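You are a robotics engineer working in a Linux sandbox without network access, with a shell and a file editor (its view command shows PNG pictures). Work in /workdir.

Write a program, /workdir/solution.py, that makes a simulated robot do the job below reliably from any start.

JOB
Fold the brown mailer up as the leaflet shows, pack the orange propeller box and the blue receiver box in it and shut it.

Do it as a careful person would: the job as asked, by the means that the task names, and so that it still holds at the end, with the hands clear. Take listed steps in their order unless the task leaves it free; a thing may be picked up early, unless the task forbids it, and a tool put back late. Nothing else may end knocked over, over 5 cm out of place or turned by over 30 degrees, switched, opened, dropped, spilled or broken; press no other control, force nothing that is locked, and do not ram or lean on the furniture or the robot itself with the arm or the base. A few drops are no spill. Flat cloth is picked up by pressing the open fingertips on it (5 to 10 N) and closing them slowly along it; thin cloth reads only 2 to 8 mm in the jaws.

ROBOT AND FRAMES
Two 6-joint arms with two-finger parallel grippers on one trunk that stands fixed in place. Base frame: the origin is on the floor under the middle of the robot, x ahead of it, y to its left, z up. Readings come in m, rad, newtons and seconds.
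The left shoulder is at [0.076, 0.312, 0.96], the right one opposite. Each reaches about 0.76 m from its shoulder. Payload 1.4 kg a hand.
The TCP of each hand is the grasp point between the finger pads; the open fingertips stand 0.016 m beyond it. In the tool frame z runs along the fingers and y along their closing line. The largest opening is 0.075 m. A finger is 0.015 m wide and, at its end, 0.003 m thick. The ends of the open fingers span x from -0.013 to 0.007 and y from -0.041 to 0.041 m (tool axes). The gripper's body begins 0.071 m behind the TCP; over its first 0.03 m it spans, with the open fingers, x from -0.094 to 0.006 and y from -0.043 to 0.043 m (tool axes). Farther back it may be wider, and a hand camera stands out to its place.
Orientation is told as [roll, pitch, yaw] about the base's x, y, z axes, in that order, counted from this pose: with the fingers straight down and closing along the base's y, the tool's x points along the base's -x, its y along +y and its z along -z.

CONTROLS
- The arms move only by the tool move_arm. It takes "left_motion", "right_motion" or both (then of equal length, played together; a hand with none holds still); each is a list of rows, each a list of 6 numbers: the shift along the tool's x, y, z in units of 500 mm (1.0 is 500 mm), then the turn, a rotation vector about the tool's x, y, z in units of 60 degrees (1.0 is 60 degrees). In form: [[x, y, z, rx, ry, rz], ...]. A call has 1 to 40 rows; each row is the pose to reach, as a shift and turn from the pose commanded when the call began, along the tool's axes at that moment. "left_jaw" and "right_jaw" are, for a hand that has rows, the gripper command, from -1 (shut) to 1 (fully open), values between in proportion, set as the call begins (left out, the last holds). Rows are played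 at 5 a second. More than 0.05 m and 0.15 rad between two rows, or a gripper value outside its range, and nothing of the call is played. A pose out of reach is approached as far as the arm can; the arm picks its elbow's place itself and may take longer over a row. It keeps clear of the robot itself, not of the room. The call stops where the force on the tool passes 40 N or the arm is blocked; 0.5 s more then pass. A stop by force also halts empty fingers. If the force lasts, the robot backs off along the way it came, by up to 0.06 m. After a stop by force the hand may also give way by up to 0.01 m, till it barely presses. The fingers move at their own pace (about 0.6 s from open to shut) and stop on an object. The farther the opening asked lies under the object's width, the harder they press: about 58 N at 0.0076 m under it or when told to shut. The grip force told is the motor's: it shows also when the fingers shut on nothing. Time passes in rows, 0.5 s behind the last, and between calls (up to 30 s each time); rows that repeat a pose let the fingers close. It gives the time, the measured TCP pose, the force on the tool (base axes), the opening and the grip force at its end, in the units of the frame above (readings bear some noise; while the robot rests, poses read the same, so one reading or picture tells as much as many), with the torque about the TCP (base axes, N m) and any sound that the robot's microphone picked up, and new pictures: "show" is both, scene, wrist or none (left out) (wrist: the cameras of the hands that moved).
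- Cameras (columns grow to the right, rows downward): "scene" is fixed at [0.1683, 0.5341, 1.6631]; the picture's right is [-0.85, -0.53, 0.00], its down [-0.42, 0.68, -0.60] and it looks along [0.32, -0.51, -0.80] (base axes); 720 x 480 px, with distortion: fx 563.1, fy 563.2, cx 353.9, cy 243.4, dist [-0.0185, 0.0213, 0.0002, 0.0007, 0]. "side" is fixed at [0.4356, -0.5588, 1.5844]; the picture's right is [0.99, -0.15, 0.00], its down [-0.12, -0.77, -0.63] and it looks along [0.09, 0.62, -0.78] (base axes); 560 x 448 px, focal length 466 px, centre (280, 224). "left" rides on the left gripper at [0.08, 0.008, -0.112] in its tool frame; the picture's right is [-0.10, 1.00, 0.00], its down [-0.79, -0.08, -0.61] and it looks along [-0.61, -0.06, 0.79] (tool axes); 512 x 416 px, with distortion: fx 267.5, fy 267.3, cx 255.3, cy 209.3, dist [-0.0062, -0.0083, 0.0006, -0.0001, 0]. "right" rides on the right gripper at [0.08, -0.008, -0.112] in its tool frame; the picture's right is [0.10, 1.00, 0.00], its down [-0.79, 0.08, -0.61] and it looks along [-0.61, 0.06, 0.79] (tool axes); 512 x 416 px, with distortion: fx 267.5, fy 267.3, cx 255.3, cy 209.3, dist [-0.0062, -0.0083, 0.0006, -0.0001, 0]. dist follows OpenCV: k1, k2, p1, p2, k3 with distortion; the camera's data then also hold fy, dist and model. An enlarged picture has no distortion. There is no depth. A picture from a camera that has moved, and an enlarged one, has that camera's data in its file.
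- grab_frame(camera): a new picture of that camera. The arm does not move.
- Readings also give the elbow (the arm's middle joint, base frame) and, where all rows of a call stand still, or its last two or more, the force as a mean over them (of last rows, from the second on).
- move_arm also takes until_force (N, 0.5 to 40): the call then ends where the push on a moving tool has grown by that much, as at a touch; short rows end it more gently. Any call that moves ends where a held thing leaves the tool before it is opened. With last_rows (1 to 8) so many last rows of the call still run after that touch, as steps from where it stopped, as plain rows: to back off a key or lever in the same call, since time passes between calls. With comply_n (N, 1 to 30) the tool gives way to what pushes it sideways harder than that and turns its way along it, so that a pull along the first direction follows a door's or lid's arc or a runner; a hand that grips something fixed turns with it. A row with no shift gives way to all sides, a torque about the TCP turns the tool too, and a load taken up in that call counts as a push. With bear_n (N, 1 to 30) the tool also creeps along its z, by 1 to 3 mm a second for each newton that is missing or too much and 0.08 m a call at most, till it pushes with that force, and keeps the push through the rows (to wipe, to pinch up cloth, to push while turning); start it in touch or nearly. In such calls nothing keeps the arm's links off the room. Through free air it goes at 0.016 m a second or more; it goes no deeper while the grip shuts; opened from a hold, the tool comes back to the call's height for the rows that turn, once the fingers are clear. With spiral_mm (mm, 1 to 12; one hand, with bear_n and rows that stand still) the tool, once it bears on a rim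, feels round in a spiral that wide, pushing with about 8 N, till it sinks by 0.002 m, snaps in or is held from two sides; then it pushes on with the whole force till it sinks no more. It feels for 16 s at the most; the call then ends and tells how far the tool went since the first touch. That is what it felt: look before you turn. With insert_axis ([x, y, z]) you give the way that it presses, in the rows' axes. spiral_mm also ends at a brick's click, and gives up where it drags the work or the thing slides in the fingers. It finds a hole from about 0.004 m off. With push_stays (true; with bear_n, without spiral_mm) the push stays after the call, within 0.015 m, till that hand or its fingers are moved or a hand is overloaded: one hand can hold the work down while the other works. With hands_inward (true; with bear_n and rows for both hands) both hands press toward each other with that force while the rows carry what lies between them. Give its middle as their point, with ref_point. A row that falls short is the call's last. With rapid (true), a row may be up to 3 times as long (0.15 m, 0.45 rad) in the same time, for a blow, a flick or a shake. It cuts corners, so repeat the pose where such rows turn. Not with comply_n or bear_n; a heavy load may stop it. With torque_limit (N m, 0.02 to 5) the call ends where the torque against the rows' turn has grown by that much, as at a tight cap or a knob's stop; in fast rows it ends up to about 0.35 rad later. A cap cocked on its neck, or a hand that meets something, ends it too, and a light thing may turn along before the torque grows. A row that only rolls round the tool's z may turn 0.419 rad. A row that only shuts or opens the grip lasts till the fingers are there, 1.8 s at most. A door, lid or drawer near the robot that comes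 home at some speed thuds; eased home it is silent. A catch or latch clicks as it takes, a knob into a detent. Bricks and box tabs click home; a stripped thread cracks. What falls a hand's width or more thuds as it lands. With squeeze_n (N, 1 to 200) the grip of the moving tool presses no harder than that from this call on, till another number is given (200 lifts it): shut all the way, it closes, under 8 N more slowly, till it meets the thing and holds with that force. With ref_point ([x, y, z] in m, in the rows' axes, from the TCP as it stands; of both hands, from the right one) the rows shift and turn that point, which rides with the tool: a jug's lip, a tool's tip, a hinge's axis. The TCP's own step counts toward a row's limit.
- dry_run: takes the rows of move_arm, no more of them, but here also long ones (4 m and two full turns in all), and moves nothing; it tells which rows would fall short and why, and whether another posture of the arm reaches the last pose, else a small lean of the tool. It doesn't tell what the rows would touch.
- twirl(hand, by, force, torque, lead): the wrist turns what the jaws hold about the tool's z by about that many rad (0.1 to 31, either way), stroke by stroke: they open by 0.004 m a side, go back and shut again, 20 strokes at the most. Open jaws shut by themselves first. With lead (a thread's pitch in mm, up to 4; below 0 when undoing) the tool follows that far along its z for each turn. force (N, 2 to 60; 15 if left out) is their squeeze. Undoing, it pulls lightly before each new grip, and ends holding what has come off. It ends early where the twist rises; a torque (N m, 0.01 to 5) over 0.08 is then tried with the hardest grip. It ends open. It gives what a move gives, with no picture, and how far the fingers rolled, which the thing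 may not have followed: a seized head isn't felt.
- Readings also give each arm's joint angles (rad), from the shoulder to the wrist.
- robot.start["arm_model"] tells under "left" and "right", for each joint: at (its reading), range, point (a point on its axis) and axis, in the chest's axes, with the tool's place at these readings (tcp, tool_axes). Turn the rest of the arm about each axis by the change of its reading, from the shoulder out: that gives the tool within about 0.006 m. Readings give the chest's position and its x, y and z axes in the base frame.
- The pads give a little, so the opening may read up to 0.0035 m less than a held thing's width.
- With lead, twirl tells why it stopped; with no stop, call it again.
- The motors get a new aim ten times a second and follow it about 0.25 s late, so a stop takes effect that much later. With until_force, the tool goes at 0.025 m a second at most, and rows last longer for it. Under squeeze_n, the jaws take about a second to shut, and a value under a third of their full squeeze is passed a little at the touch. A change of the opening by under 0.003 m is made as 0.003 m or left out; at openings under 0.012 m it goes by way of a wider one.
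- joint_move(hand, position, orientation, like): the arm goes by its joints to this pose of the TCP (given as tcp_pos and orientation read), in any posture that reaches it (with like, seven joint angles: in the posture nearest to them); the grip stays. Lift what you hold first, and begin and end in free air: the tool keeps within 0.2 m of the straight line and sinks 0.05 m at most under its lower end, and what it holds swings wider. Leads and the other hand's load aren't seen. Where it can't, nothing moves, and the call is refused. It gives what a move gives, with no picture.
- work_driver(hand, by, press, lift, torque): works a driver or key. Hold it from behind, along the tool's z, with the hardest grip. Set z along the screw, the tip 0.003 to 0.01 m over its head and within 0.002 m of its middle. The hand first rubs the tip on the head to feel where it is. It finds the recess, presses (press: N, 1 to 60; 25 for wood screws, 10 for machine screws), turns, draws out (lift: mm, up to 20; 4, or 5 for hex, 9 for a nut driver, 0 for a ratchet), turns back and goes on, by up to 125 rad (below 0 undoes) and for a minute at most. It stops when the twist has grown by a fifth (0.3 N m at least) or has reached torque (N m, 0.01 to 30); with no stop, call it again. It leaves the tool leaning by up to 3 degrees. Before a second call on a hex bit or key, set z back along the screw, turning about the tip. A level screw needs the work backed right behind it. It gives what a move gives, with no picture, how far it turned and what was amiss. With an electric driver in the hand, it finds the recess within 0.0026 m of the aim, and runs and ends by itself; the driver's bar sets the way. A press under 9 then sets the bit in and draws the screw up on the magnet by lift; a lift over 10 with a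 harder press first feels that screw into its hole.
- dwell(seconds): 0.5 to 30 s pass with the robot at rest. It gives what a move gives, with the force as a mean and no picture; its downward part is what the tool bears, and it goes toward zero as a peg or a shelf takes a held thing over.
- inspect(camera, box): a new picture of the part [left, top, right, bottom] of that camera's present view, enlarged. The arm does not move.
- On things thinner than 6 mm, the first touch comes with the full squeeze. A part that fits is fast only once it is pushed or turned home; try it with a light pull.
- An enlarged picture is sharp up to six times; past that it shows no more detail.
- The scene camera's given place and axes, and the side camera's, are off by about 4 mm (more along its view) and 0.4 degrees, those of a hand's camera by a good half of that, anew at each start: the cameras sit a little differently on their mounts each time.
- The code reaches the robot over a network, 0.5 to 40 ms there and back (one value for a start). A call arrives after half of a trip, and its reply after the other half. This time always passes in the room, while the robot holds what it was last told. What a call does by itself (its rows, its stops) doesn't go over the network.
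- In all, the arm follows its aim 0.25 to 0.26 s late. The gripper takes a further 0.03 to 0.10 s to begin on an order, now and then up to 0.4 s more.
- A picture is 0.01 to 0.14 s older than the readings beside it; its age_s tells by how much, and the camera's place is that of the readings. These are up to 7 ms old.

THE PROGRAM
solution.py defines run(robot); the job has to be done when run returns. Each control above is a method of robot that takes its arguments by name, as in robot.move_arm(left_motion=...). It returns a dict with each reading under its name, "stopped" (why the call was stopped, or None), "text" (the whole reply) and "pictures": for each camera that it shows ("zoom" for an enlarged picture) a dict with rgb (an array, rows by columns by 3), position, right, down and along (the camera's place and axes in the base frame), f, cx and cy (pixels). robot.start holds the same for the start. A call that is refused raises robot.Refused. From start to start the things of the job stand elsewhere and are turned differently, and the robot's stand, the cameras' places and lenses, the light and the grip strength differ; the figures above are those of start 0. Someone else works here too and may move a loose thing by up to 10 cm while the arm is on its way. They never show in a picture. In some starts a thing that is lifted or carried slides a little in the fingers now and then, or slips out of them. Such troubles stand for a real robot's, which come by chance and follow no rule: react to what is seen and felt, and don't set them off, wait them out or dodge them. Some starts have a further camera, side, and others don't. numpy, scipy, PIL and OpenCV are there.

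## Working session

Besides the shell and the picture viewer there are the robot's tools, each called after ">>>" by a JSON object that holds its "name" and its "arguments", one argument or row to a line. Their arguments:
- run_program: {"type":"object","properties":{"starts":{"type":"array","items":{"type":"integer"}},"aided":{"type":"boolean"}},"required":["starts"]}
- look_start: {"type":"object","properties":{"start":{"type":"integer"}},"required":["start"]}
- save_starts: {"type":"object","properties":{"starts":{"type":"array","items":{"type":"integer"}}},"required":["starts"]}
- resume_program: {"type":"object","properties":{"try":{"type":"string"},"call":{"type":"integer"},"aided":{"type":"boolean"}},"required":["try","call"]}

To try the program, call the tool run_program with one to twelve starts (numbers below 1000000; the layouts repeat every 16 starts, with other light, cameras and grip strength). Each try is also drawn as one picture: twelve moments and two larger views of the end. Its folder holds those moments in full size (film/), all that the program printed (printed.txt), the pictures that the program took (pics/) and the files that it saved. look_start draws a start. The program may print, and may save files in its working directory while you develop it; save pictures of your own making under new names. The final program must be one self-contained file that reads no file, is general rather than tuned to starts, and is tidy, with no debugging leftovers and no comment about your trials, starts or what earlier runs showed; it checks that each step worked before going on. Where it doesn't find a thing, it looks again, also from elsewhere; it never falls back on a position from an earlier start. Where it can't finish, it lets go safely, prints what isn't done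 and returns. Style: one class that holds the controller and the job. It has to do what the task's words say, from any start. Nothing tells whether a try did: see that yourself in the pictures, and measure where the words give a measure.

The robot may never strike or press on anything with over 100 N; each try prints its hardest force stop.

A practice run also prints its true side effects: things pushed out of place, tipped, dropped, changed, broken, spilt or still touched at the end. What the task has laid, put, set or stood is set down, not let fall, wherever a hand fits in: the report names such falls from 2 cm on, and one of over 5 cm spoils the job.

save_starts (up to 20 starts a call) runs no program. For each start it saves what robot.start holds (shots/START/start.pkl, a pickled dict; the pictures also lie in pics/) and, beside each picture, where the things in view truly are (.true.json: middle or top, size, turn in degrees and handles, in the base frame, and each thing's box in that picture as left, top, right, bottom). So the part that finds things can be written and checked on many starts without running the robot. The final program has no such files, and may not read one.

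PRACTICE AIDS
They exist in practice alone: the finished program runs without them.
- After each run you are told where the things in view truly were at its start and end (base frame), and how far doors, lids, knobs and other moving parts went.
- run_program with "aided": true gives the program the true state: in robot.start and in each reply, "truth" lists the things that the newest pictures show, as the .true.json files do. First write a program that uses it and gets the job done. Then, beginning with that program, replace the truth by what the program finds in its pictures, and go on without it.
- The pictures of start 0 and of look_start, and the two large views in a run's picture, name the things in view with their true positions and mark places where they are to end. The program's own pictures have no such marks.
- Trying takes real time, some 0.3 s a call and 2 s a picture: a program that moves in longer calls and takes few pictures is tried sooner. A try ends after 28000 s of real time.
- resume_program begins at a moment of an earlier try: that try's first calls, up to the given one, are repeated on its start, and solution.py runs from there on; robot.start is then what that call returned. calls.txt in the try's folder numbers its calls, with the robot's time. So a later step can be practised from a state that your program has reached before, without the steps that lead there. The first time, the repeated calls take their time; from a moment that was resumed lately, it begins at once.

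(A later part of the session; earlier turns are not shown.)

View /workdir/v/a.png

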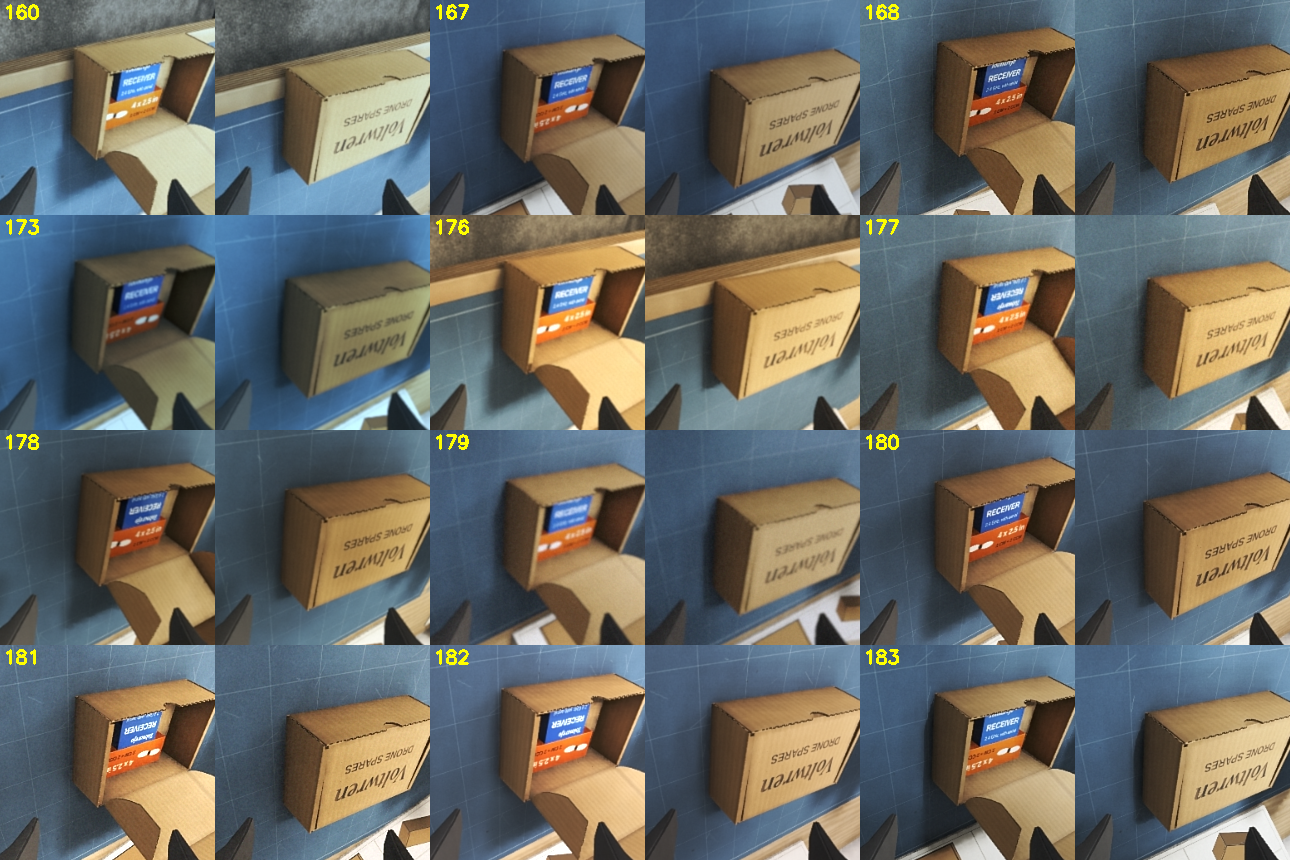

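```bash
cd /workdir && diff final_109.py solution.py; cmp solution.py final_110.py && wc solution.py && head -30 solution.py
```

```text
178a179,185
> def without_cast(view, cast):
>     """Shift a view's hues; the darker a pixel, the less a colour cast shows in it."""
>     share = 1 - 12 / np.exp(view.light)
>     view.warmth, view.green = view.warmth - float(cast[0]) * share, view.green - float(cast[1]) * share
>     return view
> 
> 
345a353
>         self.cast = {camera: np.zeros(2) for camera in pictures}
641a650,652
>         def view_of(picture):
>             return self.mask_arms(camera, without_cast(make_view(picture), self.cast[camera]))
> 
647,649c658,676
<                 reply = self.robot.inspect(camera=camera, box=box.ravel().tolist())
<                 return self.mask_arms(camera, make_view(reply['pictures']['zoom']))
<         return self.mask_arms(camera, make_view(self.robot.grab_frame(camera=camera)['pictures'][camera]))
---
>                 return view_of(self.robot.inspect(camera=camera, box=box.ravel().tolist())['pictures']['zoom'])
>         return view_of(self.robot.grab_frame(camera=camera)['pictures'][camera])
> 
>     def balance(self, camera, views):
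>         """Take out so much of a camera's colour cast that grey lies about midway between the card and the mat."""
>         views = [view for view in views if view.camera == camera]
>         seen = (plan(views, lambda view: view.free) > 0.9) & (np.abs(PLAN - [420, 0]) < [200, 330]).all(-1)
>         hues = np.dstack([plan(views, lambda view: view.warmth), plan(views, lambda view: view.green)])[seen]
>         if len(hues) < 3000:
>             return
>         mat, card = np.percentile(hues, [10, 90], axis=0)
>         for _ in range(3):
>             warm = hues[:, 0] > (mat[0] + card[0]) / 2
>             mat, card = np.median(hues[~warm], 0), np.median(hues[warm], 0)
>         if card[0] - mat[0] > 0.35:
>             excess = (mat + card) / 2 - np.clip((mat + card) / 2, [-0.08, 0.04], [0.1, 0.09])
>             self.cast[camera] = self.cast[camera] + excess
>             for view in views:
>                 without_cast(view, excess)
684c711,713
<             views += [self.see(camera) for camera in self.fixed]
---
>             for camera in self.fixed:
>                 views.append(self.see(camera))
>                 self.balance(camera, views)
836a866
>             self.balance(hand, views)
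 1702 11340 95509 solution.py
"""Fold the mailer, pack the two boxes and shut it.

Lengths are in mm and angles in degrees, except joint angles (rad). Poses are 4x4 matrices. The world frame is the
robot's base frame lifted to the table top. The mailer frame lies under the middle of the mailer's floor, with X along
its long side and Y toward the lid. A hand's pose is that of the point between its fingertips.
"""
import re
from contextlib import suppress
from itertools import product
from types import SimpleNamespace

import cv2
import numpy as np
from scipy.optimize import least_squares
from scipy.spatial import KDTree
from scipy.spatial.distance import cdist
from scipy.spatial.transform import Rotation

SIDE = {'left': 1, 'right': -1}
OTHER = {'left': 'right', 'right': 'left'}
TABLE_HEIGHT = 740.0
CARD = 1.5
MAT_SIZE = np.array([412, 672])
JOINT_RANGE = np.array([[-2.58, 3.02], [-1.54, 2.06], [0.035, 3.05], [-1.536, 1.536], [0.035, 3.107], [-2.06, 2.06]])
PLAN = np.stack(np.meshgrid(np.arange(130, 830, 4), np.arange(-600, 600, 4), indexing='ij'), -1)
INSIDE = np.mgrid[-78:79:2, -48:49:2, 18:19].reshape(3, -1).T
SHELF = 172, 155
CLUTTER = {'left': 36, 'right': 88}
FINGER_BALLS = np.array([[-2, 2, -7, 8], [-10, 4, -26, 17], [-22, 6, -50, 26], [-55, 8, -72, 26], [-14, 10, -72, 22]])
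FINGER_HULL = np.array([[x, y, z] for z, back, thick in ((2, -10, 5), (-30, -34, 12), (-72, -95, 27))
```

>>> {"name": "run_program", "arguments": {
  "starts": [163,184,185,186,187,188,189,190,191,195,197,198]
}}

```text
start 163: the program ran to its end; ended at 1526 s after 832 calls; force stops 0; side effects: none; picture: runs/111_start163/film.png
truly, at the start (base frame, m): brown mailer middle [0.299, 0.006, 0.741], turned -110.0 degrees; orange propeller box middle [0.519, 0.227, 0.748], turned 118.0 degrees; brown mailer inside top [0.302, 0.005, 0.742], turned -110.0 degrees; blue receiver box middle [0.32, -0.282, 0.748], turned 29.0 degrees; brown mailer right back ear middle [0.336, -0.12, 0.741], turned to 0.0 degrees (shut 90.0, open 0.0); brown mailer right wall top middle [0.25, -0.131, 0.741], turned to -0.0 degrees (shut 90.0, open 0.0); brown mailer right outer wall middle [0.26, -0.102, 0.741], turned to -0.0 degrees (shut 90.0, open 0.0); brown mailer right inner wall middle [0.24, -0.159, 0.741], turned to -0.0 degrees (shut 90.0, open 0.0); scrap tray middle [0.369, 0.495, 0.755], turned -90.0 degrees; brown mailer right lid wing middle [0.415, -0.14, 0.741], turned to 0.0 degrees (shut 90.0, open 0.0); brown mailer right front ear middle [0.19, -0.067, 0.741], turned to -0.0 degrees (shut 90.0, open 0.0); brown mailer back wall middle [0.374, -0.021, 0.741], turned to -0.0 degrees (shut 90.0, open 0.0); brown mailer lid middle [0.447, -0.047, 0.741], turned to -0.0 degrees (shut 90.0, open 0.0); brown mailer front wall middle [0.224, 0.033, 0.741], turned to 0.0 degrees (shut 90.0, open 0.0); arm middle [0.306, 0.705, 0.763], turned -140.0 degrees; gold thumb nut middle [0.359, 0.696, 0.768], turned -90.0 degrees
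truly, at the end (base frame, m): brown mailer middle [0.407, -0.024, 0.741], turned -95.0 degrees; orange propeller box middle [0.437, -0.028, 0.75], turned 86.0 degrees; brown mailer inside top [0.411, -0.024, 0.742], turned -95.0 degrees; blue receiver box middle [0.394, -0.023, 0.75], turned 86.0 degrees; yellow flight battery middle [0.309, -0.415, 0.75], turned -78.0 degrees; orange propeller middle [0.389, -0.415, 0.768], turned -95.0 degrees; quadcopter motor middle [0.234, -0.42, 0.754], turned 30.0 degrees; blue propeller middle [0.444, -0.415, 0.768], turned -92.0 degrees; quadcopter motor middle [0.234, -0.485, 0.754], turned -50.0 degrees; long peg board middle [0.444, -0.415, 0.755], turned -90.0 degrees; scrap tray middle [0.369, 0.495, 0.755], turned -90.0 degrees; white aerial middle [0.499, -0.415, 0.79], turned -90.0 degrees; brown mailer right wall top middle [0.401, -0.107, 0.798], turned to 87.8 degrees (shut 90.0, open 0.0); brown mailer right front ear middle [0.372, -0.105, 0.768], turned to 89.4 degrees (shut 90.0, open 0.0); brown mailer right outer wall middle [0.4, -0.109, 0.77], turned to 89.5 degrees (shut 90.0, open 0.0); brown mailer right inner wall middle [0.401, -0.104, 0.77], turned to 91.4 degrees (shut 90.0, open 0.0)
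truly, parts that move: brown mailer right back ear turns from 90 (shut) to 0 (open) degrees: 0 at the start, -21.7 to 139.3 on the way, 89.4 at the end; brown mailer right wall top turns from 90 (shut) to 0 (open) degrees: -0 at the start, -2.5 to 103.6 on the way, 87.8 at the end; brown mailer right outer wall turns from 90 (shut) to 0 (open) degrees: -0 at the start, -0.2 to 91 on the way, 89.5 at the end; brown mailer right inner wall turns from 90 (shut) to 0 (open) degrees: -0 at the start, -0.6 to 108.2 on the way, 91.4 at the end; brown mailer right lid wing turns from 90 (shut) to 0 (open) degrees: 0 at the start, 0 to 148.4 on the way, 89 at the end; brown mailer right front ear turns from 90 (shut) to 0 (open) degrees: -0 at the start, -12.2 to 150.4 on the way, 89.4 at the end; brown mailer back wall turns from 90 (shut) to 0 (open) degrees: -0 at the start, -0.2 to 149.9 on the way, 91.1 at the end; brown mailer lid turns from 90 (shut) to 0 (open) degrees: -0 at the start, -60.7 to 91.3 on the way, 91.3 at the end

start 184: the program ran to its end; ended at 1239 s after 663 calls; force stops 0; side effects: none; picture: runs/111_start184/film.png
truly, at the start (base frame, m): brown mailer middle [0.391, -0.023, 0.741], turned -159.0 degrees; orange propeller box middle [0.323, 0.196, 0.748], turned 96.0 degrees; brown mailer inside top [0.393, -0.027, 0.742], turned -159.0 degrees; blue receiver box middle [0.336, -0.42, 0.748], turned 20.0 degrees; brown mailer right lid wing middle [0.356, -0.207, 0.741], turned to 0.0 degrees (shut 90.0, open 0.0); brown mailer right back ear middle [0.321, -0.134, 0.741], turned to 0.0 degrees (shut 90.0, open 0.0); brown mailer front wall middle [0.363, 0.051, 0.741], turned to 0.0 degrees (shut 90.0, open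 0.0); brown mailer lid middle [0.448, -0.17, 0.741], turned to -0.0 degrees (shut 90.0, open 0.0); brown mailer back wall middle [0.42, -0.097, 0.741], turned to -0.0 degrees (shut 90.0, open 0.0); brown mailer right front ear middle [0.265, 0.012, 0.741], turned to -0.0 degrees (shut 90.0, open 0.0); brown mailer right outer wall middle [0.284, -0.064, 0.741], turned to -0.0 degrees (shut 90.0, open 0.0); brown mailer tuck flap middle [0.475, -0.241, 0.741], turned to -0.0 degrees (shut 90.0, open 0.0); brown mailer right wall top middle [0.256, -0.075, 0.741], turned to -0.0 degrees (shut 90.0, open 0.0); brown mailer left front ear middle [0.462, 0.087, 0.741], turned to -0.0 degrees (shut 90.0, open 0.0); brown mailer right inner wall middle [0.228, -0.086, 0.741], turned to -0.0 degrees (shut 90.0, open 0.0); brown mailer left lid wing middle [0.54, -0.136, 0.741], turned to 0.0 degrees (shut 90.0, open 0.0)
truly, at the end (base frame, m): brown mailer middle [0.421, -0.073, 0.741], turned -92.0 degrees; blue receiver box middle [0.409, -0.07, 0.75], turned 88.0 degrees; scrap tray middle [0.419, 0.345, 0.755], turned -90.0 degrees; brown mailer right wall top middle [0.418, -0.157, 0.798], turned to 88.8 degrees (shut 90.0, open 0.0); brown mailer right front ear middle [0.389, -0.156, 0.768], turned to 89.4 degrees (shut 90.0, open 0.0); brown mailer right outer wall middle [0.418, -0.159, 0.77], turned to 89.5 degrees (shut 90.0, open 0.0); brown mailer right lid wing middle [0.418, -0.15, 0.775], turned to 90.3 degrees (shut 90.0, open 0.0); brown mailer right inner wall middle [0.418, -0.154, 0.77], turned to 90.5 degrees (shut 90.0, open 0.0); arm middle [0.356, 0.555, 0.763], turned -140.0 degrees; gold thumb nut middle [0.409, 0.546, 0.768], turned -90.0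 degrees; quadcopter motor middle [0.284, -0.57, 0.754], turned 30.0 degrees; yellow flight battery middle [0.359, -0.565, 0.75], turned -78.0 degrees; brown mailer front wall middle [0.369, -0.071, 0.769], turned to 89.4 degrees (shut 90.0, open 0.0); brown mailer tuck flap middle [0.371, -0.071, 0.768], turned to 88.0 degrees (shut 90.0, open 0.0); brown mailer lid middle [0.421, -0.073, 0.796], turned to 91.5 degrees (shut 90.0, open 0.0); orange propeller middle [0.439, -0.565, 0.768], turned -95.0 degrees
truly, parts that move: brown mailer right lid wing turns from 90 (shut) to 0 (open) degrees: 0 at the start, 0 to 152.2 on the way, 90.3 at the end; brown mailer right back ear turns from 90 (shut) to 0 (open) degrees: 0 at the start, -22.5 to 143.4 on the way, 89.5 at the end; brown mailer front wall turns from 90 (shut) to 0 (open) degrees: 0 at the start, 0 to 144.4 on the way, 89.4 at the end; brown mailer lid turns from 90 (shut) to 0 (open) degrees: -0 at the start, -60.6 to 91.5 on the way, 91.5 at the end; brown mailer back wall turns from 90 (shut) to 0 (open) degrees: -0 at the start, -0.4 to 150.2 on the way, 90.9 at the end; brown mailer right front ear turns from 90 (shut) to 0 (open) degrees: -0 at the start, -13.3 to 153.3 on the way, 89.4 at the end; brown mailer right outer wall turns from 90 (shut) to 0 (open) degrees: -0 at the start, -0.3 to 92.8 on the way, 89.5 at the end; brown mailer tuck flap turns from 90 (shut) to 0 (open) degrees: -0 at the start, -0.9 to 115.9 on the way, 88 at the end

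start 185: the program ran to its end; ended at 1497 s after 823 calls; force stops 1, the hardest at 40 N; side effects: none; picture: runs/111_start185/film.png
truly, at the start (base frame, m): brown mailer middle [0.463, -0.127, 0.741], turned -128.0 degrees; orange propeller box middle [0.339, 0.097, 0.748], turned -4.0 degrees; brown mailer inside top [0.466, -0.129, 0.742], turned -128.0 degrees; blue receiver box middle [0.401, -0.369, 0.748], turned 176.0 degrees; brown mailer right inner wall middle [0.356, -0.266, 0.741], turned to -0.0 degrees (shut 90.0, open 0.0); brown mailer right wall top middle [0.374, -0.242, 0.741], turned to -0.0 degrees (shut 90.0, open 0.0); brown mailer right outer wall middle [0.393, -0.217, 0.741], turned to -0.0 degrees (shut 90.0, open 0.0); brown mailer right front ear middle [0.337, -0.163, 0.741], turned to -0.0 degrees (shut 90.0, open 0.0); brown mailer front wall middle [0.401, -0.078, 0.741], turned to 0.0 degrees (shut 90.0, open 0.0); brown mailer right back ear middle [0.46, -0.258, 0.741], turned to 0.0 degrees (shut 90.0, open 0.0); brown mailer left front ear middle [0.466, 0.004, 0.741], turned to -0.0 degrees (shut 90.0, open 0.0); brown mailer right lid wing middle [0.529, -0.302, 0.741], turned to 0.0 degrees (shut 90.0, open 0.0); brown mailer back wall middle [0.526, -0.176, 0.741], turned to -0.0 degrees (shut 90.0, open 0.0); brown mailer left outer wall middle [0.533, -0.036, 0.741], turned to -0.0 degrees (shut 90.0, open 0.0); brown mailer left wall top middle [0.552, -0.012, 0.741], turned to -0.0 degrees (shut 90.0, open 0.0); quadcopter motor middle [0.334, -0.57, 0.754], turned 30.0 degrees
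truly, at the end (base frame, m): brown mailer middle [0.407, -0.07, 0.741], turned -92.0 degrees; orange propeller box middle [0.437, -0.073, 0.75], turned -92.0 degrees; brown mailer inside top [0.411, -0.07, 0.742], turned -92.0 degrees; blue receiver box middle [0.395, -0.068, 0.75], turned 88.0 degrees; brown mailer right wall top middle [0.404, -0.154, 0.798], turned to 88.8 degrees (shut 90.0, open 0.0); scrap tray middle [0.469, 0.345, 0.755], turned -90.0 degrees; brown mailer right outer wall middle [0.404, -0.156, 0.77], turned to 89.5 degrees (shut 90.0, open 0.0); brown mailer right lid wing middle [0.404, -0.148, 0.775], turned to 90.4 degrees (shut 90.0, open 0.0); brown mailer right inner wall middle [0.404, -0.151, 0.77], turned to 90.4 degrees (shut 90.0, open 0.0); arm middle [0.406, 0.555, 0.763], turned -140.0 degrees; quadcopter motor middle [0.334, -0.57, 0.754], turned 30.0 degrees; gold thumb nut middle [0.459, 0.546, 0.768], turned -90.0 degrees; yellow flight battery middle [0.409, -0.565, 0.75], turned -78.0 degrees; brown mailer lid middle [0.408, -0.07, 0.796], turned to 91.5 degrees (shut 90.0, open 0.0); brown mailer front wall middle [0.356, -0.068, 0.769], turned to 89.4 degrees (shut 90.0, open 0.0); brown mailer tuck flap middle [0.358, -0.068, 0.768], turned to 88.1 degrees (shut 90.0, open 0.0)
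truly, parts that move: brown mailer right inner wall turns from 90 (shut) to 0 (open) degrees: -0 at the start, -0.9 to 107.7 on the way, 90.4 at the end; brown mailer right wall top turns from 90 (shut) to 0 (open) degrees: -0 at the start, -0 to 103.6 on the way, 88.8 at the end; brown mailer right outer wall turns from 90 (shut) to 0 (open) degrees: -0 at the start, -0.3 to 92.4 on the way, 89.5 at the end; brown mailer right front ear turns from 90 (shut) to 0 (open) degrees: -0 at the start, -13.5 to 149.6 on the way, 89.4 at the end; brown mailer front wall turns from 90 (shut) to 0 (open) degrees: 0 at the start, 0 to 144.5 on the way, 89.4 at the end; brown mailer right back ear turns from 90 (shut) to 0 (open) degrees: 0 at the start, -20.9 to 142.7 on the way, 89.4 at the end; brown mailer left front ear turns from 90 (shut) to 0 (open) degrees: -0 at the start, -13.5 to 144.4 on the way, 89.4 at the end; brown mailer right lid wing turns from 90 (shut) to 0 (open) degrees: 0 at the start, 0 to 152.4 on the way, 90.4 at the end

start 186: the program ran to its end; ended at 1360 s after 729 calls; force stops 0; side effects: none; picture: runs/111_start186/film.png
truly, at the start (base frame, m): brown mailer middle [0.472, -0.019, 0.741], turned -93.0 degrees; orange propeller box middle [0.538, 0.252, 0.748], turned 76.0 degrees; brown mailer inside top [0.476, -0.019, 0.742], turned -93.0 degrees; blue receiver box middle [0.565, -0.236, 0.748], turned -60.0 degrees; quadcopter motor middle [0.384, -0.485, 0.754], turned -50.0 degrees; quadcopter motor middle [0.384, -0.42, 0.754], turned 30.0 degrees; yellow flight battery middle [0.459, -0.415, 0.75], turned -78.0 degrees; orange propeller middle [0.539, -0.415, 0.768], turned -95.0 degrees; quadcopter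 frame middle [0.519, -0.656, 0.76], turned -90.0 degrees; blue propeller middle [0.594, -0.415, 0.768], turned -92.0 degrees; long peg board middle [0.594, -0.415, 0.755], turned -90.0 degrees; scrap tray middle [0.519, 0.495, 0.755], turned -90.0 degrees; white aerial middle [0.649, -0.415, 0.79], turned -90.0 degrees; arm middle [0.456, 0.705, 0.763], turned -140.0 degrees; green motor board middle [0.459, -0.84, 0.745], turned -15.0 degrees; gold thumb nut middle [0.509, 0.696, 0.768], turned -90.0 degrees
truly, at the end (base frame, m): brown mailer middle [0.407, -0.021, 0.741], turned -93.0 degrees; orange propeller box middle [0.437, -0.019, 0.75], turned -93.0 degrees; brown mailer inside top [0.411, -0.021, 0.742], turned -93.0 degrees; blue receiver box middle [0.394, -0.019, 0.75], turned 87.0 degrees; quadcopter motor middle [0.384, -0.42, 0.754], turned 30.0 degrees; quadcopter motor middle [0.384, -0.485, 0.754], turned -50.0 degrees; yellow flight battery middle [0.459, -0.415, 0.75], turned -78.0 degrees; brown mailer right wall top middle [0.402, -0.105, 0.798], turned to 87.4 degrees (shut 90.0, open 0.0); brown mailer right front ear middle [0.373, -0.103, 0.768], turned to 89.4 degrees (shut 90.0, open 0.0); brown mailer right outer wall middle [0.402, -0.107, 0.77], turned to 89.5 degrees (shut 90.0, open 0.0); brown mailer right inner wall middle [0.402, -0.102, 0.77], turned to 91.8 degrees (shut 90.0, open 0.0); brown mailer right lid wing middle [0.402, -0.097, 0.775], turned to 92.2 degrees (shut 90.0, open 0.0); orange propeller middle [0.539, -0.415, 0.768], turned -95.0 degrees; brown mailer left wall top middle [0.411, 0.063, 0.798], turned to 92.3 degrees (shut 90.0, open 0.0); brown mailer left front ear middle [0.382, 0.064, 0.768], turned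 to 89.4 degrees (shut 90.0, open 0.0); scrap tray middle [0.519, 0.495, 0.755], turned -90.0 degrees
truly, parts that move: brown mailer right inner wall turns from 90 (shut) to 0 (open) degrees: -0 at the start, -0.3 to 107.4 on the way, 91.8 at the end; brown mailer right front ear turns from 90 (shut) to 0 (open) degrees: -0 at the start, -13 to 147.6 on the way, 89.4 at the end; brown mailer right wall top turns from 90 (shut) to 0 (open) degrees: -0 at the start, -0.2 to 103.7 on the way, 87.4 at the end; brown mailer left inner wall turns from 90 (shut) to 0 (open) degrees: -0 at the start, -0.3 to 108.3 on the way, 87 at the end; brown mailer left front ear turns from 90 (shut) to 0 (open) degrees: -0 at the start, -13 to 146.2 on the way, 89.4 at the end; brown mailer right outer wall turns from 90 (shut) to 0 (open) degrees: -0 at the start, -0.2 to 92.4 on the way, 89.5 at the end; brown mailer left wall top turns from 90 (shut) to 0 (open) degrees: -0 at the start, -1.5 to 95.7 on the way, 92.3 at the end; brown mailer left back ear turns from 90 (shut) to 0 (open) degrees: 0 at the start, -16.5 to 145 on the way, 89.5 at the end

start 187: the program ran to its end; ended at 1283 s after 680 calls; force stops 0; side effects: none; picture: runs/111_start187/film.png
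truly, at the start (base frame, m): brown mailer middle [0.299, -0.056, 0.741], turned -106.0 degrees; orange propeller box middle [0.447, 0.141, 0.748], turned 97.0 degrees; brown mailer inside top [0.303, -0.057, 0.742], turned -106.0 degrees; blue receiver box middle [0.309, -0.406, 0.748], turned 24.0 degrees; brown mailer left front ear middle [0.253, 0.067, 0.741], turned to -0.0 degrees (shut 90.0, open 0.0); brown mailer front wall middle [0.223, -0.035, 0.741], turned to 0.0 degrees (shut 90.0, open 0.0); brown mailer left outer wall middle [0.33, 0.054, 0.741], turned to -0.0 degrees (shut 90.0, open 0.0); brown mailer left wall top middle [0.338, 0.084, 0.741], turned to -0.0 degrees (shut 90.0, open 0.0); brown mailer left inner wall middle [0.346, 0.113, 0.741], turned to -0.0 degrees (shut 90.0, open 0.0); brown mailer left back ear middle [0.403, 0.025, 0.741], turned to 0.0 degrees (shut 90.0, open 0.0); brown mailer back wall middle [0.376, -0.077, 0.741], turned to -0.0 degrees (shut 90.0, open 0.0); brown mailer right outer wall middle [0.269, -0.166, 0.741], turned to -0.0 degrees (shut 90.0, open 0.0); brown mailer right wall top middle [0.26, -0.196, 0.741], turned to -0.0 degrees (shut 90.0, open 0.0); brown mailer right inner wall middle [0.252, -0.225, 0.741], turned to -0.0 degrees (shut 90.0, open 0.0); brown mailer right front ear middle [0.196, -0.137, 0.741], turned to -0.0 degrees (shut 90.0, open 0.0); brown mailer right back ear middle [0.346, -0.179, 0.741], turned to 0.0 degrees (shut 90.0, open 0.0)
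truly, at the end (base frame, m): brown mailer middle [0.409, -0.034, 0.741], turned -92.0 degrees; blue receiver box middle [0.396, -0.032, 0.75], turned 87.0 degrees; scrap tray middle [0.369, 0.395, 0.755], turned -90.0 degrees; yellow flight battery middle [0.309, -0.515, 0.75], turned -78.0 degrees; orange propeller middle [0.389, -0.515, 0.768], turned -95.0 degrees; quadcopter motor middle [0.234, -0.52, 0.754], turned 30.0 degrees; brown mailer right wall top middle [0.406, -0.117, 0.798], turned to 90.1 degrees (shut 90.0, open 0.0); brown mailer right front ear middle [0.377, -0.116, 0.768], turned to 89.4 degrees (shut 90.0, open 0.0); brown mailer right outer wall middle [0.406, -0.12, 0.77], turned to 89.5 degrees (shut 90.0, open 0.0); blue propeller middle [0.444, -0.515, 0.768], turned -92.0 degrees; brown mailer right inner wall middle [0.406, -0.114, 0.77], turned to 89.2 degrees (shut 90.0, open 0.0); brown mailer right lid wing middle [0.406, -0.11, 0.775], turned to 92.1 degrees (shut 90.0, open 0.0); long peg board middle [0.444, -0.515, 0.755], turned -90.0 degrees; white aerial middle [0.499, -0.515, 0.79], turned -90.0 degrees; arm middle [0.306, 0.605, 0.763], turned -140.0 degrees; gold thumb nut middle [0.359, 0.596, 0.768], turned -90.0 degrees
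truly, parts that move: brown mailer left front ear turns from 90 (shut) to 0 (open) degrees: -0 at the start, -20.6 to 146.6 on the way, 89.4 at the end; brown mailer front wall turns from 90 (shut) to 0 (open) degrees: 0 at the start, 0 to 146.6 on the way, 89.4 at the end; brown mailer left outer wall turns from 90 (shut) to 0 (open) degrees: -0 at the start, -0.2 to 92.7 on the way, 89.5 at the end; brown mailer left wall top turns from 90 (shut) to 0 (open) degrees: -0 at the start, -1.4 to 95.5 on the way, 88.4 at the end; brown mailer left inner wall turns from 90 (shut) to 0 (open) degrees: -0 at the start, -0.1 to 107.3 on the way, 90.9 at the end; brown mailer left back ear turns from 90 (shut) to 0 (open) degrees: 0 at the start, -21.7 to 144.2 on the way, 90.1 at the end; brown mailer back wall turns from 90 (shut) to 0 (open) degrees: -0 at the start, -0.2 to 149.9 on the way, 90.9 at the end; brown mailer right outer wall turns from 90 (shut) to 0 (open) degrees: -0 at the start, -0.2 to 91.9 on the way, 89.5 at the end

start 188: the program ran to its end; ended at 1416 s after 761 calls; force stops 0; side effects: none; picture: runs/111_start188/film.png
truly, at the start (base frame, m): brown mailer middle [0.35, 0.031, 0.741], turned -78.0 degrees; orange propeller box middle [0.374, 0.308, 0.748], turned 120.0 degrees; brown mailer inside top [0.353, 0.031, 0.742], turned -78.0 degrees; blue receiver box middle [0.541, -0.143, 0.748], turned -100.0 degrees; brown mailer left wall top middle [0.32, 0.173, 0.741], turned to -0.0 degrees (shut 90.0, open 0.0); brown mailer left inner wall middle [0.313, 0.202, 0.741], turned to -0.0 degrees (shut 90.0, open 0.0); brown mailer left outer wall middle [0.326, 0.143, 0.741], turned to -0.0 degrees (shut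 90.0, open 0.0); brown mailer left back ear middle [0.404, 0.15, 0.741], turned to 0.0 degrees (shut 90.0, open 0.0); brown mailer left front ear middle [0.252, 0.118, 0.741], turned to -0.0 degrees (shut 90.0, open 0.0); brown mailer left lid wing middle [0.485, 0.16, 0.741], turned to 0.0 degrees (shut 90.0, open 0.0); quadcopter motor middle [0.284, -0.42, 0.754], turned 30.0 degrees; quadcopter motor middle [0.284, -0.485, 0.754], turned -50.0 degrees; brown mailer back wall middle [0.427, 0.047, 0.741], turned to -0.0 degrees (shut 90.0, open 0.0); yellow flight battery middle [0.359, -0.415, 0.75], turned -78.0 degrees; brown mailer front wall middle [0.272, 0.014, 0.741], turned to 0.0 degrees (shut 90.0, open 0.0); orange propeller middle [0.439, -0.415, 0.768], turned -95.0 degrees
truly, at the end (base frame, m): brown mailer middle [0.408, -0.025, 0.741], turned -91.0 degrees; orange propeller box middle [0.439, -0.031, 0.75], turned 89.0 degrees; brown mailer inside top [0.412, -0.025, 0.742], turned -91.0 degrees; quadcopter motor middle [0.284, -0.42, 0.754], turned 30.0 degrees; yellow flight battery middle [0.359, -0.415, 0.75], turned -78.0 degrees; orange propeller middle [0.439, -0.415, 0.768], turned -95.0 degrees; quadcopter motor middle [0.284, -0.485, 0.754], turned -50.0 degrees; blue propeller middle [0.494, -0.415, 0.768], turned -92.0 degrees; scrap tray middle [0.419, 0.495, 0.755], turned -90.0 degrees; brown mailer right wall top middle [0.407, -0.109, 0.798], turned to 87.9 degrees (shut 90.0, open 0.0); long peg board middle [0.494, -0.415, 0.755], turned -90.0 degrees; brown mailer right outer wall middle [0.407, -0.111, 0.77], turned to 89.5 degrees (shut 90.0, open 0.0); white aerial middle [0.549, -0.415, 0.79], turned -90.0 degrees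; brown mailer right inner wall middle [0.407, -0.106, 0.77], turned to 91.4 degrees (shut 90.0, open 0.0); brown mailer right lid wing middle [0.407, -0.101, 0.775], turned to 93.2 degrees (shut 90.0, open 0.0); brown mailer left wall top middle [0.41, 0.059, 0.798], turned to 94.7 degrees (shut 90.0, open 0.0)
truly, parts that move: brown mailer left wall top turns from 90 (shut) to 0 (open) degrees: -0 at the start, -1 to 96 on the way, 94.7 at the end; brown mailer left inner wall turns from 90 (shut) to 0 (open) degrees: -0 at the start, -0.2 to 108.2 on the way, 84.5 at the end; brown mailer left outer wall turns from 90 (shut) to 0 (open) degrees: -0 at the start, -0.2 to 92.3 on the way, 89.6 at the end; brown mailer left back ear turns from 90 (shut) to 0 (open) degrees: 0 at the start, -20.9 to 143.2 on the way, 89.5 at the end; brown mailer left front ear turns from 90 (shut) to 0 (open) degrees: -0 at the start, -23.9 to 147.4 on the way, 89.4 at the end; brown mailer left lid wing turns from 90 (shut) to 0 (open) degrees: 0 at the start, 0 to 154.7 on the way, 91.8 at the end; brown mailer back wall turns from 90 (shut) to 0 (open) degrees: -0 at the start, -0.2 to 149.6 on the way, 91.1 at the end; brown mailer front wall turns from 90 (shut) to 0 (open) degrees: 0 at the start, 0 to 147.8 on the way, 89.3 at the end

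start 189: the program ran to its end; ended at 1470 s after 784 calls; force stops 0; side effects: none; picture: runs/111_start189/film.png
truly, at the start (base frame, m): brown mailer middle [0.464, -0.135, 0.741], turned -177.0 degrees; orange propeller box middle [0.356, 0.14, 0.748], turned -14.0 degrees; brown mailer inside top [0.464, -0.139, 0.742], turned -177.0 degrees; blue receiver box middle [0.31, -0.366, 0.748], turned 97.0 degrees; brown mailer right lid wing middle [0.373, -0.298, 0.741], turned to 0.0 degrees (shut 90.0, open 0.0); brown mailer right back ear middle [0.362, -0.217, 0.741], turned to 0.0 degrees (shut 90.0, open 0.0); arm middle [0.356, 0.555, 0.763], turned -140.0 degrees; scrap tray middle [0.419, 0.345, 0.755], turned -90.0 degrees; brown mailer lid middle [0.471, -0.292, 0.741], turned to -0.0 degrees (shut 90.0, open 0.0); gold thumb nut middle [0.409, 0.546, 0.768], turned -90.0 degrees; brown mailer back wall middle [0.468, -0.214, 0.741], turned to -0.0 degrees (shut 90.0, open 0.0); brown mailer right outer wall middle [0.349, -0.14, 0.741], turned to -0.0 degrees (shut 90.0, open 0.0); brown mailer tuck flap middle [0.475, -0.368, 0.741], turned to -0.0 degrees (shut 90.0, open 0.0); brown mailer right wall top middle [0.319, -0.142, 0.741], turned to -0.0 degrees (shut 90.0, open 0.0); brown mailer right inner wall middle [0.289, -0.143, 0.741], turned to -0.0 degrees (shut 90.0, open 0.0); top deck middle [0.409, 0.6, 0.766], turned -90.0 degrees
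truly, at the end (base frame, m): brown mailer middle [0.405, -0.072, 0.741], turned -93.0 degrees; orange propeller box middle [0.435, -0.077, 0.75], turned -93.0 degrees; brown mailer inside top [0.409, -0.072, 0.742], turned -93.0 degrees; blue receiver box middle [0.393, -0.069, 0.75], turned 87.0 degrees; scrap tray middle [0.419, 0.345, 0.755], turned -90.0 degrees; brown mailer right wall top middle [0.401, -0.155, 0.798], turned to 88.6 degrees (shut 90.0, open 0.0); brown mailer right outer wall middle [0.401, -0.158, 0.77], turned to 89.5 degrees (shut 90.0, open 0.0); brown mailer right inner wall middle [0.401, -0.153, 0.77], turned to 90.6 degrees (shut 90.0, open 0.0); brown mailer right lid wing middle [0.401, -0.148, 0.775], turned to 92.1 degrees (shut 90.0, open 0.0); arm middle [0.356, 0.555, 0.763], turned -140.0 degrees; gold thumb nut middle [0.409, 0.546, 0.768], turned -90.0 degrees; quadcopter motor middle [0.284, -0.57, 0.754], turned 30.0 degrees; yellow flight battery middle [0.359, -0.565, 0.75], turned -78.0 degrees; brown mailer lid middle [0.405, -0.072, 0.796], turned to 91.5 degrees (shut 90.0, open 0.0); brown mailer front wall middle [0.354, -0.069, 0.769], turned to 89.4 degrees (shut 90.0, open 0.0); brown mailer tuck flap middle [0.356, -0.07, 0.768], turned to 88.1 degrees (shut 90.0, open 0.0)
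truly, parts that move: brown mailer right lid wing turns from 90 (shut) to 0 (open) degrees: 0 at the start, 0 to 155.1 on the way, 92.1 at the end; brown mailer right back ear turns from 90 (shut) to 0 (open) degrees: 0 at the start, -20.2 to 145 on the way, 89.4 at the end; brown mailer lid turns from 90 (shut) to 0 (open) degrees: -0 at the start, -59.9 to 91.5 on the way, 91.5 at the end; brown mailer back wall turns from 90 (shut) to 0 (open) degrees: -0 at the start, -0.4 to 149.3 on the way, 90.9 at the end; brown mailer right outer wall turns from 90 (shut) to 0 (open) degrees: -0 at the start, -0.2 to 91.9 on the way, 89.5 at the end; brown mailer tuck flap turns from 90 (shut) to 0 (open) degrees: -0 at the start, -0 to 126 on the way, 88.1 at the end; brown mailer right wall top turns from 90 (shut) to 0 (open) degrees: -0 at the start, -0.1 to 103.6 on the way, 88.6 at the end; brown mailer right inner wall turns from 90 (shut) to 0 (open) degrees: -0 at the start, -0.4 to 106.9 on the way, 90.6 at the end

start 190: the program ran to its end; ended at 1411 s after 748 calls; force stops 0; side effects: none; picture: runs/111_start190/film.png
truly, at the start (base frame, m): brown mailer middle [0.47, -0.167, 0.741], turned -105.0 degrees; orange propeller box middle [0.652, 0.103, 0.748], turned 27.0 degrees; brown mailer inside top [0.474, -0.168, 0.742], turned -105.0 degrees; blue receiver box middle [0.472, -0.34, 0.75], turned 26.0 degrees; quadcopter motor middle [0.384, -0.57, 0.754], turned 30.0 degrees; quadcopter motor middle [0.384, -0.635, 0.754], turned -50.0 degrees; arm middle [0.456, 0.555, 0.763], turned -140.0 degrees; yellow flight battery middle [0.459, -0.565, 0.75], turned -78.0 degrees; scrap tray middle [0.519, 0.345, 0.755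], turned -90.0 degrees; gold thumb nut middle [0.509, 0.546, 0.768], turned -90.0 degrees; orange propeller middle [0.539, -0.565, 0.768], turned -95.0 degrees; top deck middle [0.509, 0.6, 0.766], turned -90.0 degrees; arm middle [0.456, 0.645, 0.763], turned 140.0 degrees; carbon bottom plate middle [0.509, 0.6, 0.754], turned -90.0 degrees; brown mailer right inner wall middle [0.426, -0.336, 0.741], turned to -0.0 degrees (shut 90.0, open 0.0); arm middle [0.562, 0.555, 0.763], turned -40.0 degrees
truly, at the end (base frame, m): brown mailer middle [0.421, -0.061, 0.741], turned -93.0 degrees; orange propeller box middle [0.449, -0.065, 0.75], turned -92.0 degrees; brown mailer right wall top middle [0.417, -0.144, 0.798], turned to 89.0 degrees (shut 90.0, open 0.0); brown mailer right outer wall middle [0.417, -0.147, 0.77], turned to 89.5 degrees (shut 90.0, open 0.0); brown mailer right lid wing middle [0.417, -0.138, 0.775], turned to 89.1 degrees (shut 90.0, open 0.0); brown mailer right inner wall middle [0.417, -0.141, 0.77], turned to 90.2 degrees (shut 90.0, open 0.0); scrap tray middle [0.519, 0.345, 0.755], turned -90.0 degrees; arm middle [0.456, 0.555, 0.763], turned -140.0 degrees; quadcopter motor middle [0.384, -0.57, 0.754], turned 30.0 degrees; brown mailer front wall middle [0.37, -0.058, 0.769], turned to 89.4 degrees (shut 90.0, open 0.0); brown mailer lid middle [0.421, -0.061, 0.796], turned to 91.4 degrees (shut 90.0, open 0.0); brown mailer tuck flap middle [0.372, -0.058, 0.768], turned to 88.2 degrees (shut 90.0, open 0.0); yellow flight battery middle [0.459, -0.565, 0.75], turned -78.0 degrees; gold thumb nut middle [0.509, 0.546, 0.768], turned -90.0 degrees; brown mailer left wall top middle [0.425, 0.023, 0.798], turned to 88.6 degrees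 (shut 90.0, open 0.0); brown mailer left front ear middle [0.396, 0.024, 0.768], turned to 89.4 degrees (shut 90.0, open 0.0)
truly, parts that move: brown mailer right inner wall turns from 90 (shut) to 0 (open) degrees: -0 at the start, -0.3 to 106.5 on the way, 90.2 at the end; brown mailer right front ear turns from 90 (shut) to 0 (open) degrees: -0 at the start, -10.8 to 149.9 on the way, 89.4 at the end; brown mailer right wall top turns from 90 (shut) to 0 (open) degrees: 0 at the start, -1.1 to 103.7 on the way, 89 at the end; brown mailer right outer wall turns from 90 (shut) to 0 (open) degrees: -0 at the start, -0.2 to 92.2 on the way, 89.5 at the end; brown mailer front wall turns from 90 (shut) to 0 (open) degrees: -0 at the start, -0 to 143.2 on the way, 89.4 at the end; brown mailer right back ear turns from 90 (shut) to 0 (open) degrees: 0.5 at the start, -20.6 to 143.1 on the way, 89.4 at the end; brown mailer back wall turns from 90 (shut) to 0 (open) degrees: 0 at the start, -0.2 to 149.5 on the way, 91 at the end; brown mailer left inner wall turns from 90 (shut) to 0 (open) degrees: 0 at the start, -0.6 to 107.5 on the way, 90.7 at the end

start 191: the program ran to its end; ended at 1371 s after 751 calls; force stops 0; side effects: none; picture: runs/111_start191/film.png
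truly, at the start (base frame, m): brown mailer middle [0.451, 0.067, 0.741], turned -89.0 degrees; orange propeller box middle [0.656, 0.296, 0.748], turned -115.0 degrees; brown mailer inside top [0.455, 0.067, 0.742], turned -89.0 degrees; blue receiver box middle [0.52, -0.239, 0.748], turned 134.0 degrees; quadcopter motor middle [0.384, -0.47, 0.754], turned 30.0 degrees; quadcopter motor middle [0.384, -0.535, 0.754], turned -50.0 degrees; yellow flight battery middle [0.459, -0.465, 0.75], turned -78.0 degrees; arm middle [0.456, 0.656, 0.763], turned -140.0 degrees; orange propeller middle [0.539, -0.465, 0.768], turned -95.0 degrees; gold thumb nut middle [0.509, 0.646, 0.768], turned -90.0 degrees; blue propeller middle [0.594, -0.465, 0.768], turned -92.0 degrees; scrap tray middle [0.519, 0.445, 0.755], turned -90.0 degrees; top deck middle [0.509, 0.7, 0.766], turned -90.0 degrees; arm middle [0.455, 0.745, 0.763], turned 140.0 degrees; long peg board middle [0.594, -0.465, 0.755], turned -90.0 degrees; carbon bottom plate middle [0.509, 0.7, 0.754], turned -90.0 degrees
truly, at the end (base frame, m): brown mailer middle [0.399, -0.025, 0.741], turned -93.0 degrees; orange propeller box middle [0.429, -0.029, 0.75], turned 87.0 degrees; brown mailer inside top [0.403, -0.025, 0.742], turned -93.0 degrees; blue receiver box middle [0.386, -0.022, 0.75], turned 87.0 degrees; quadcopter motor middle [0.384, -0.47, 0.754], turned 30.0 degrees; yellow flight battery middle [0.459, -0.465, 0.75], turned -78.0 degrees; brown mailer right wall top middle [0.395, -0.109, 0.798], turned to 87.4 degrees (shut 90.0, open 0.0); brown mailer right front ear middle [0.366, -0.107, 0.768], turned to 89.4 degrees (shut 90.0, open 0.0); quadcopter motor middle [0.384,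 -0.535, 0.754], turned -50.0 degrees; brown mailer right outer wall middle [0.394, -0.111, 0.77], turned to 89.5 degrees (shut 90.0, open 0.0); brown mailer right inner wall middle [0.395, -0.106, 0.77], turned to 91.9 degrees (shut 90.0, open 0.0); brown mailer right lid wing middle [0.395, -0.102, 0.775], turned to 91.5 degrees (shut 90.0, open 0.0); scrap tray middle [0.519, 0.445, 0.755], turned -90.0 degrees; brown mailer left wall top middle [0.404, 0.059, 0.798], turned to 94.6 degrees (shut 90.0, open 0.0); orange propeller middle [0.539, -0.465, 0.768], turned -95.0 degrees; brown mailer left front ear middle [0.375, 0.06, 0.768], turned to 89.4 degrees (shut 90.0, open 0.0)
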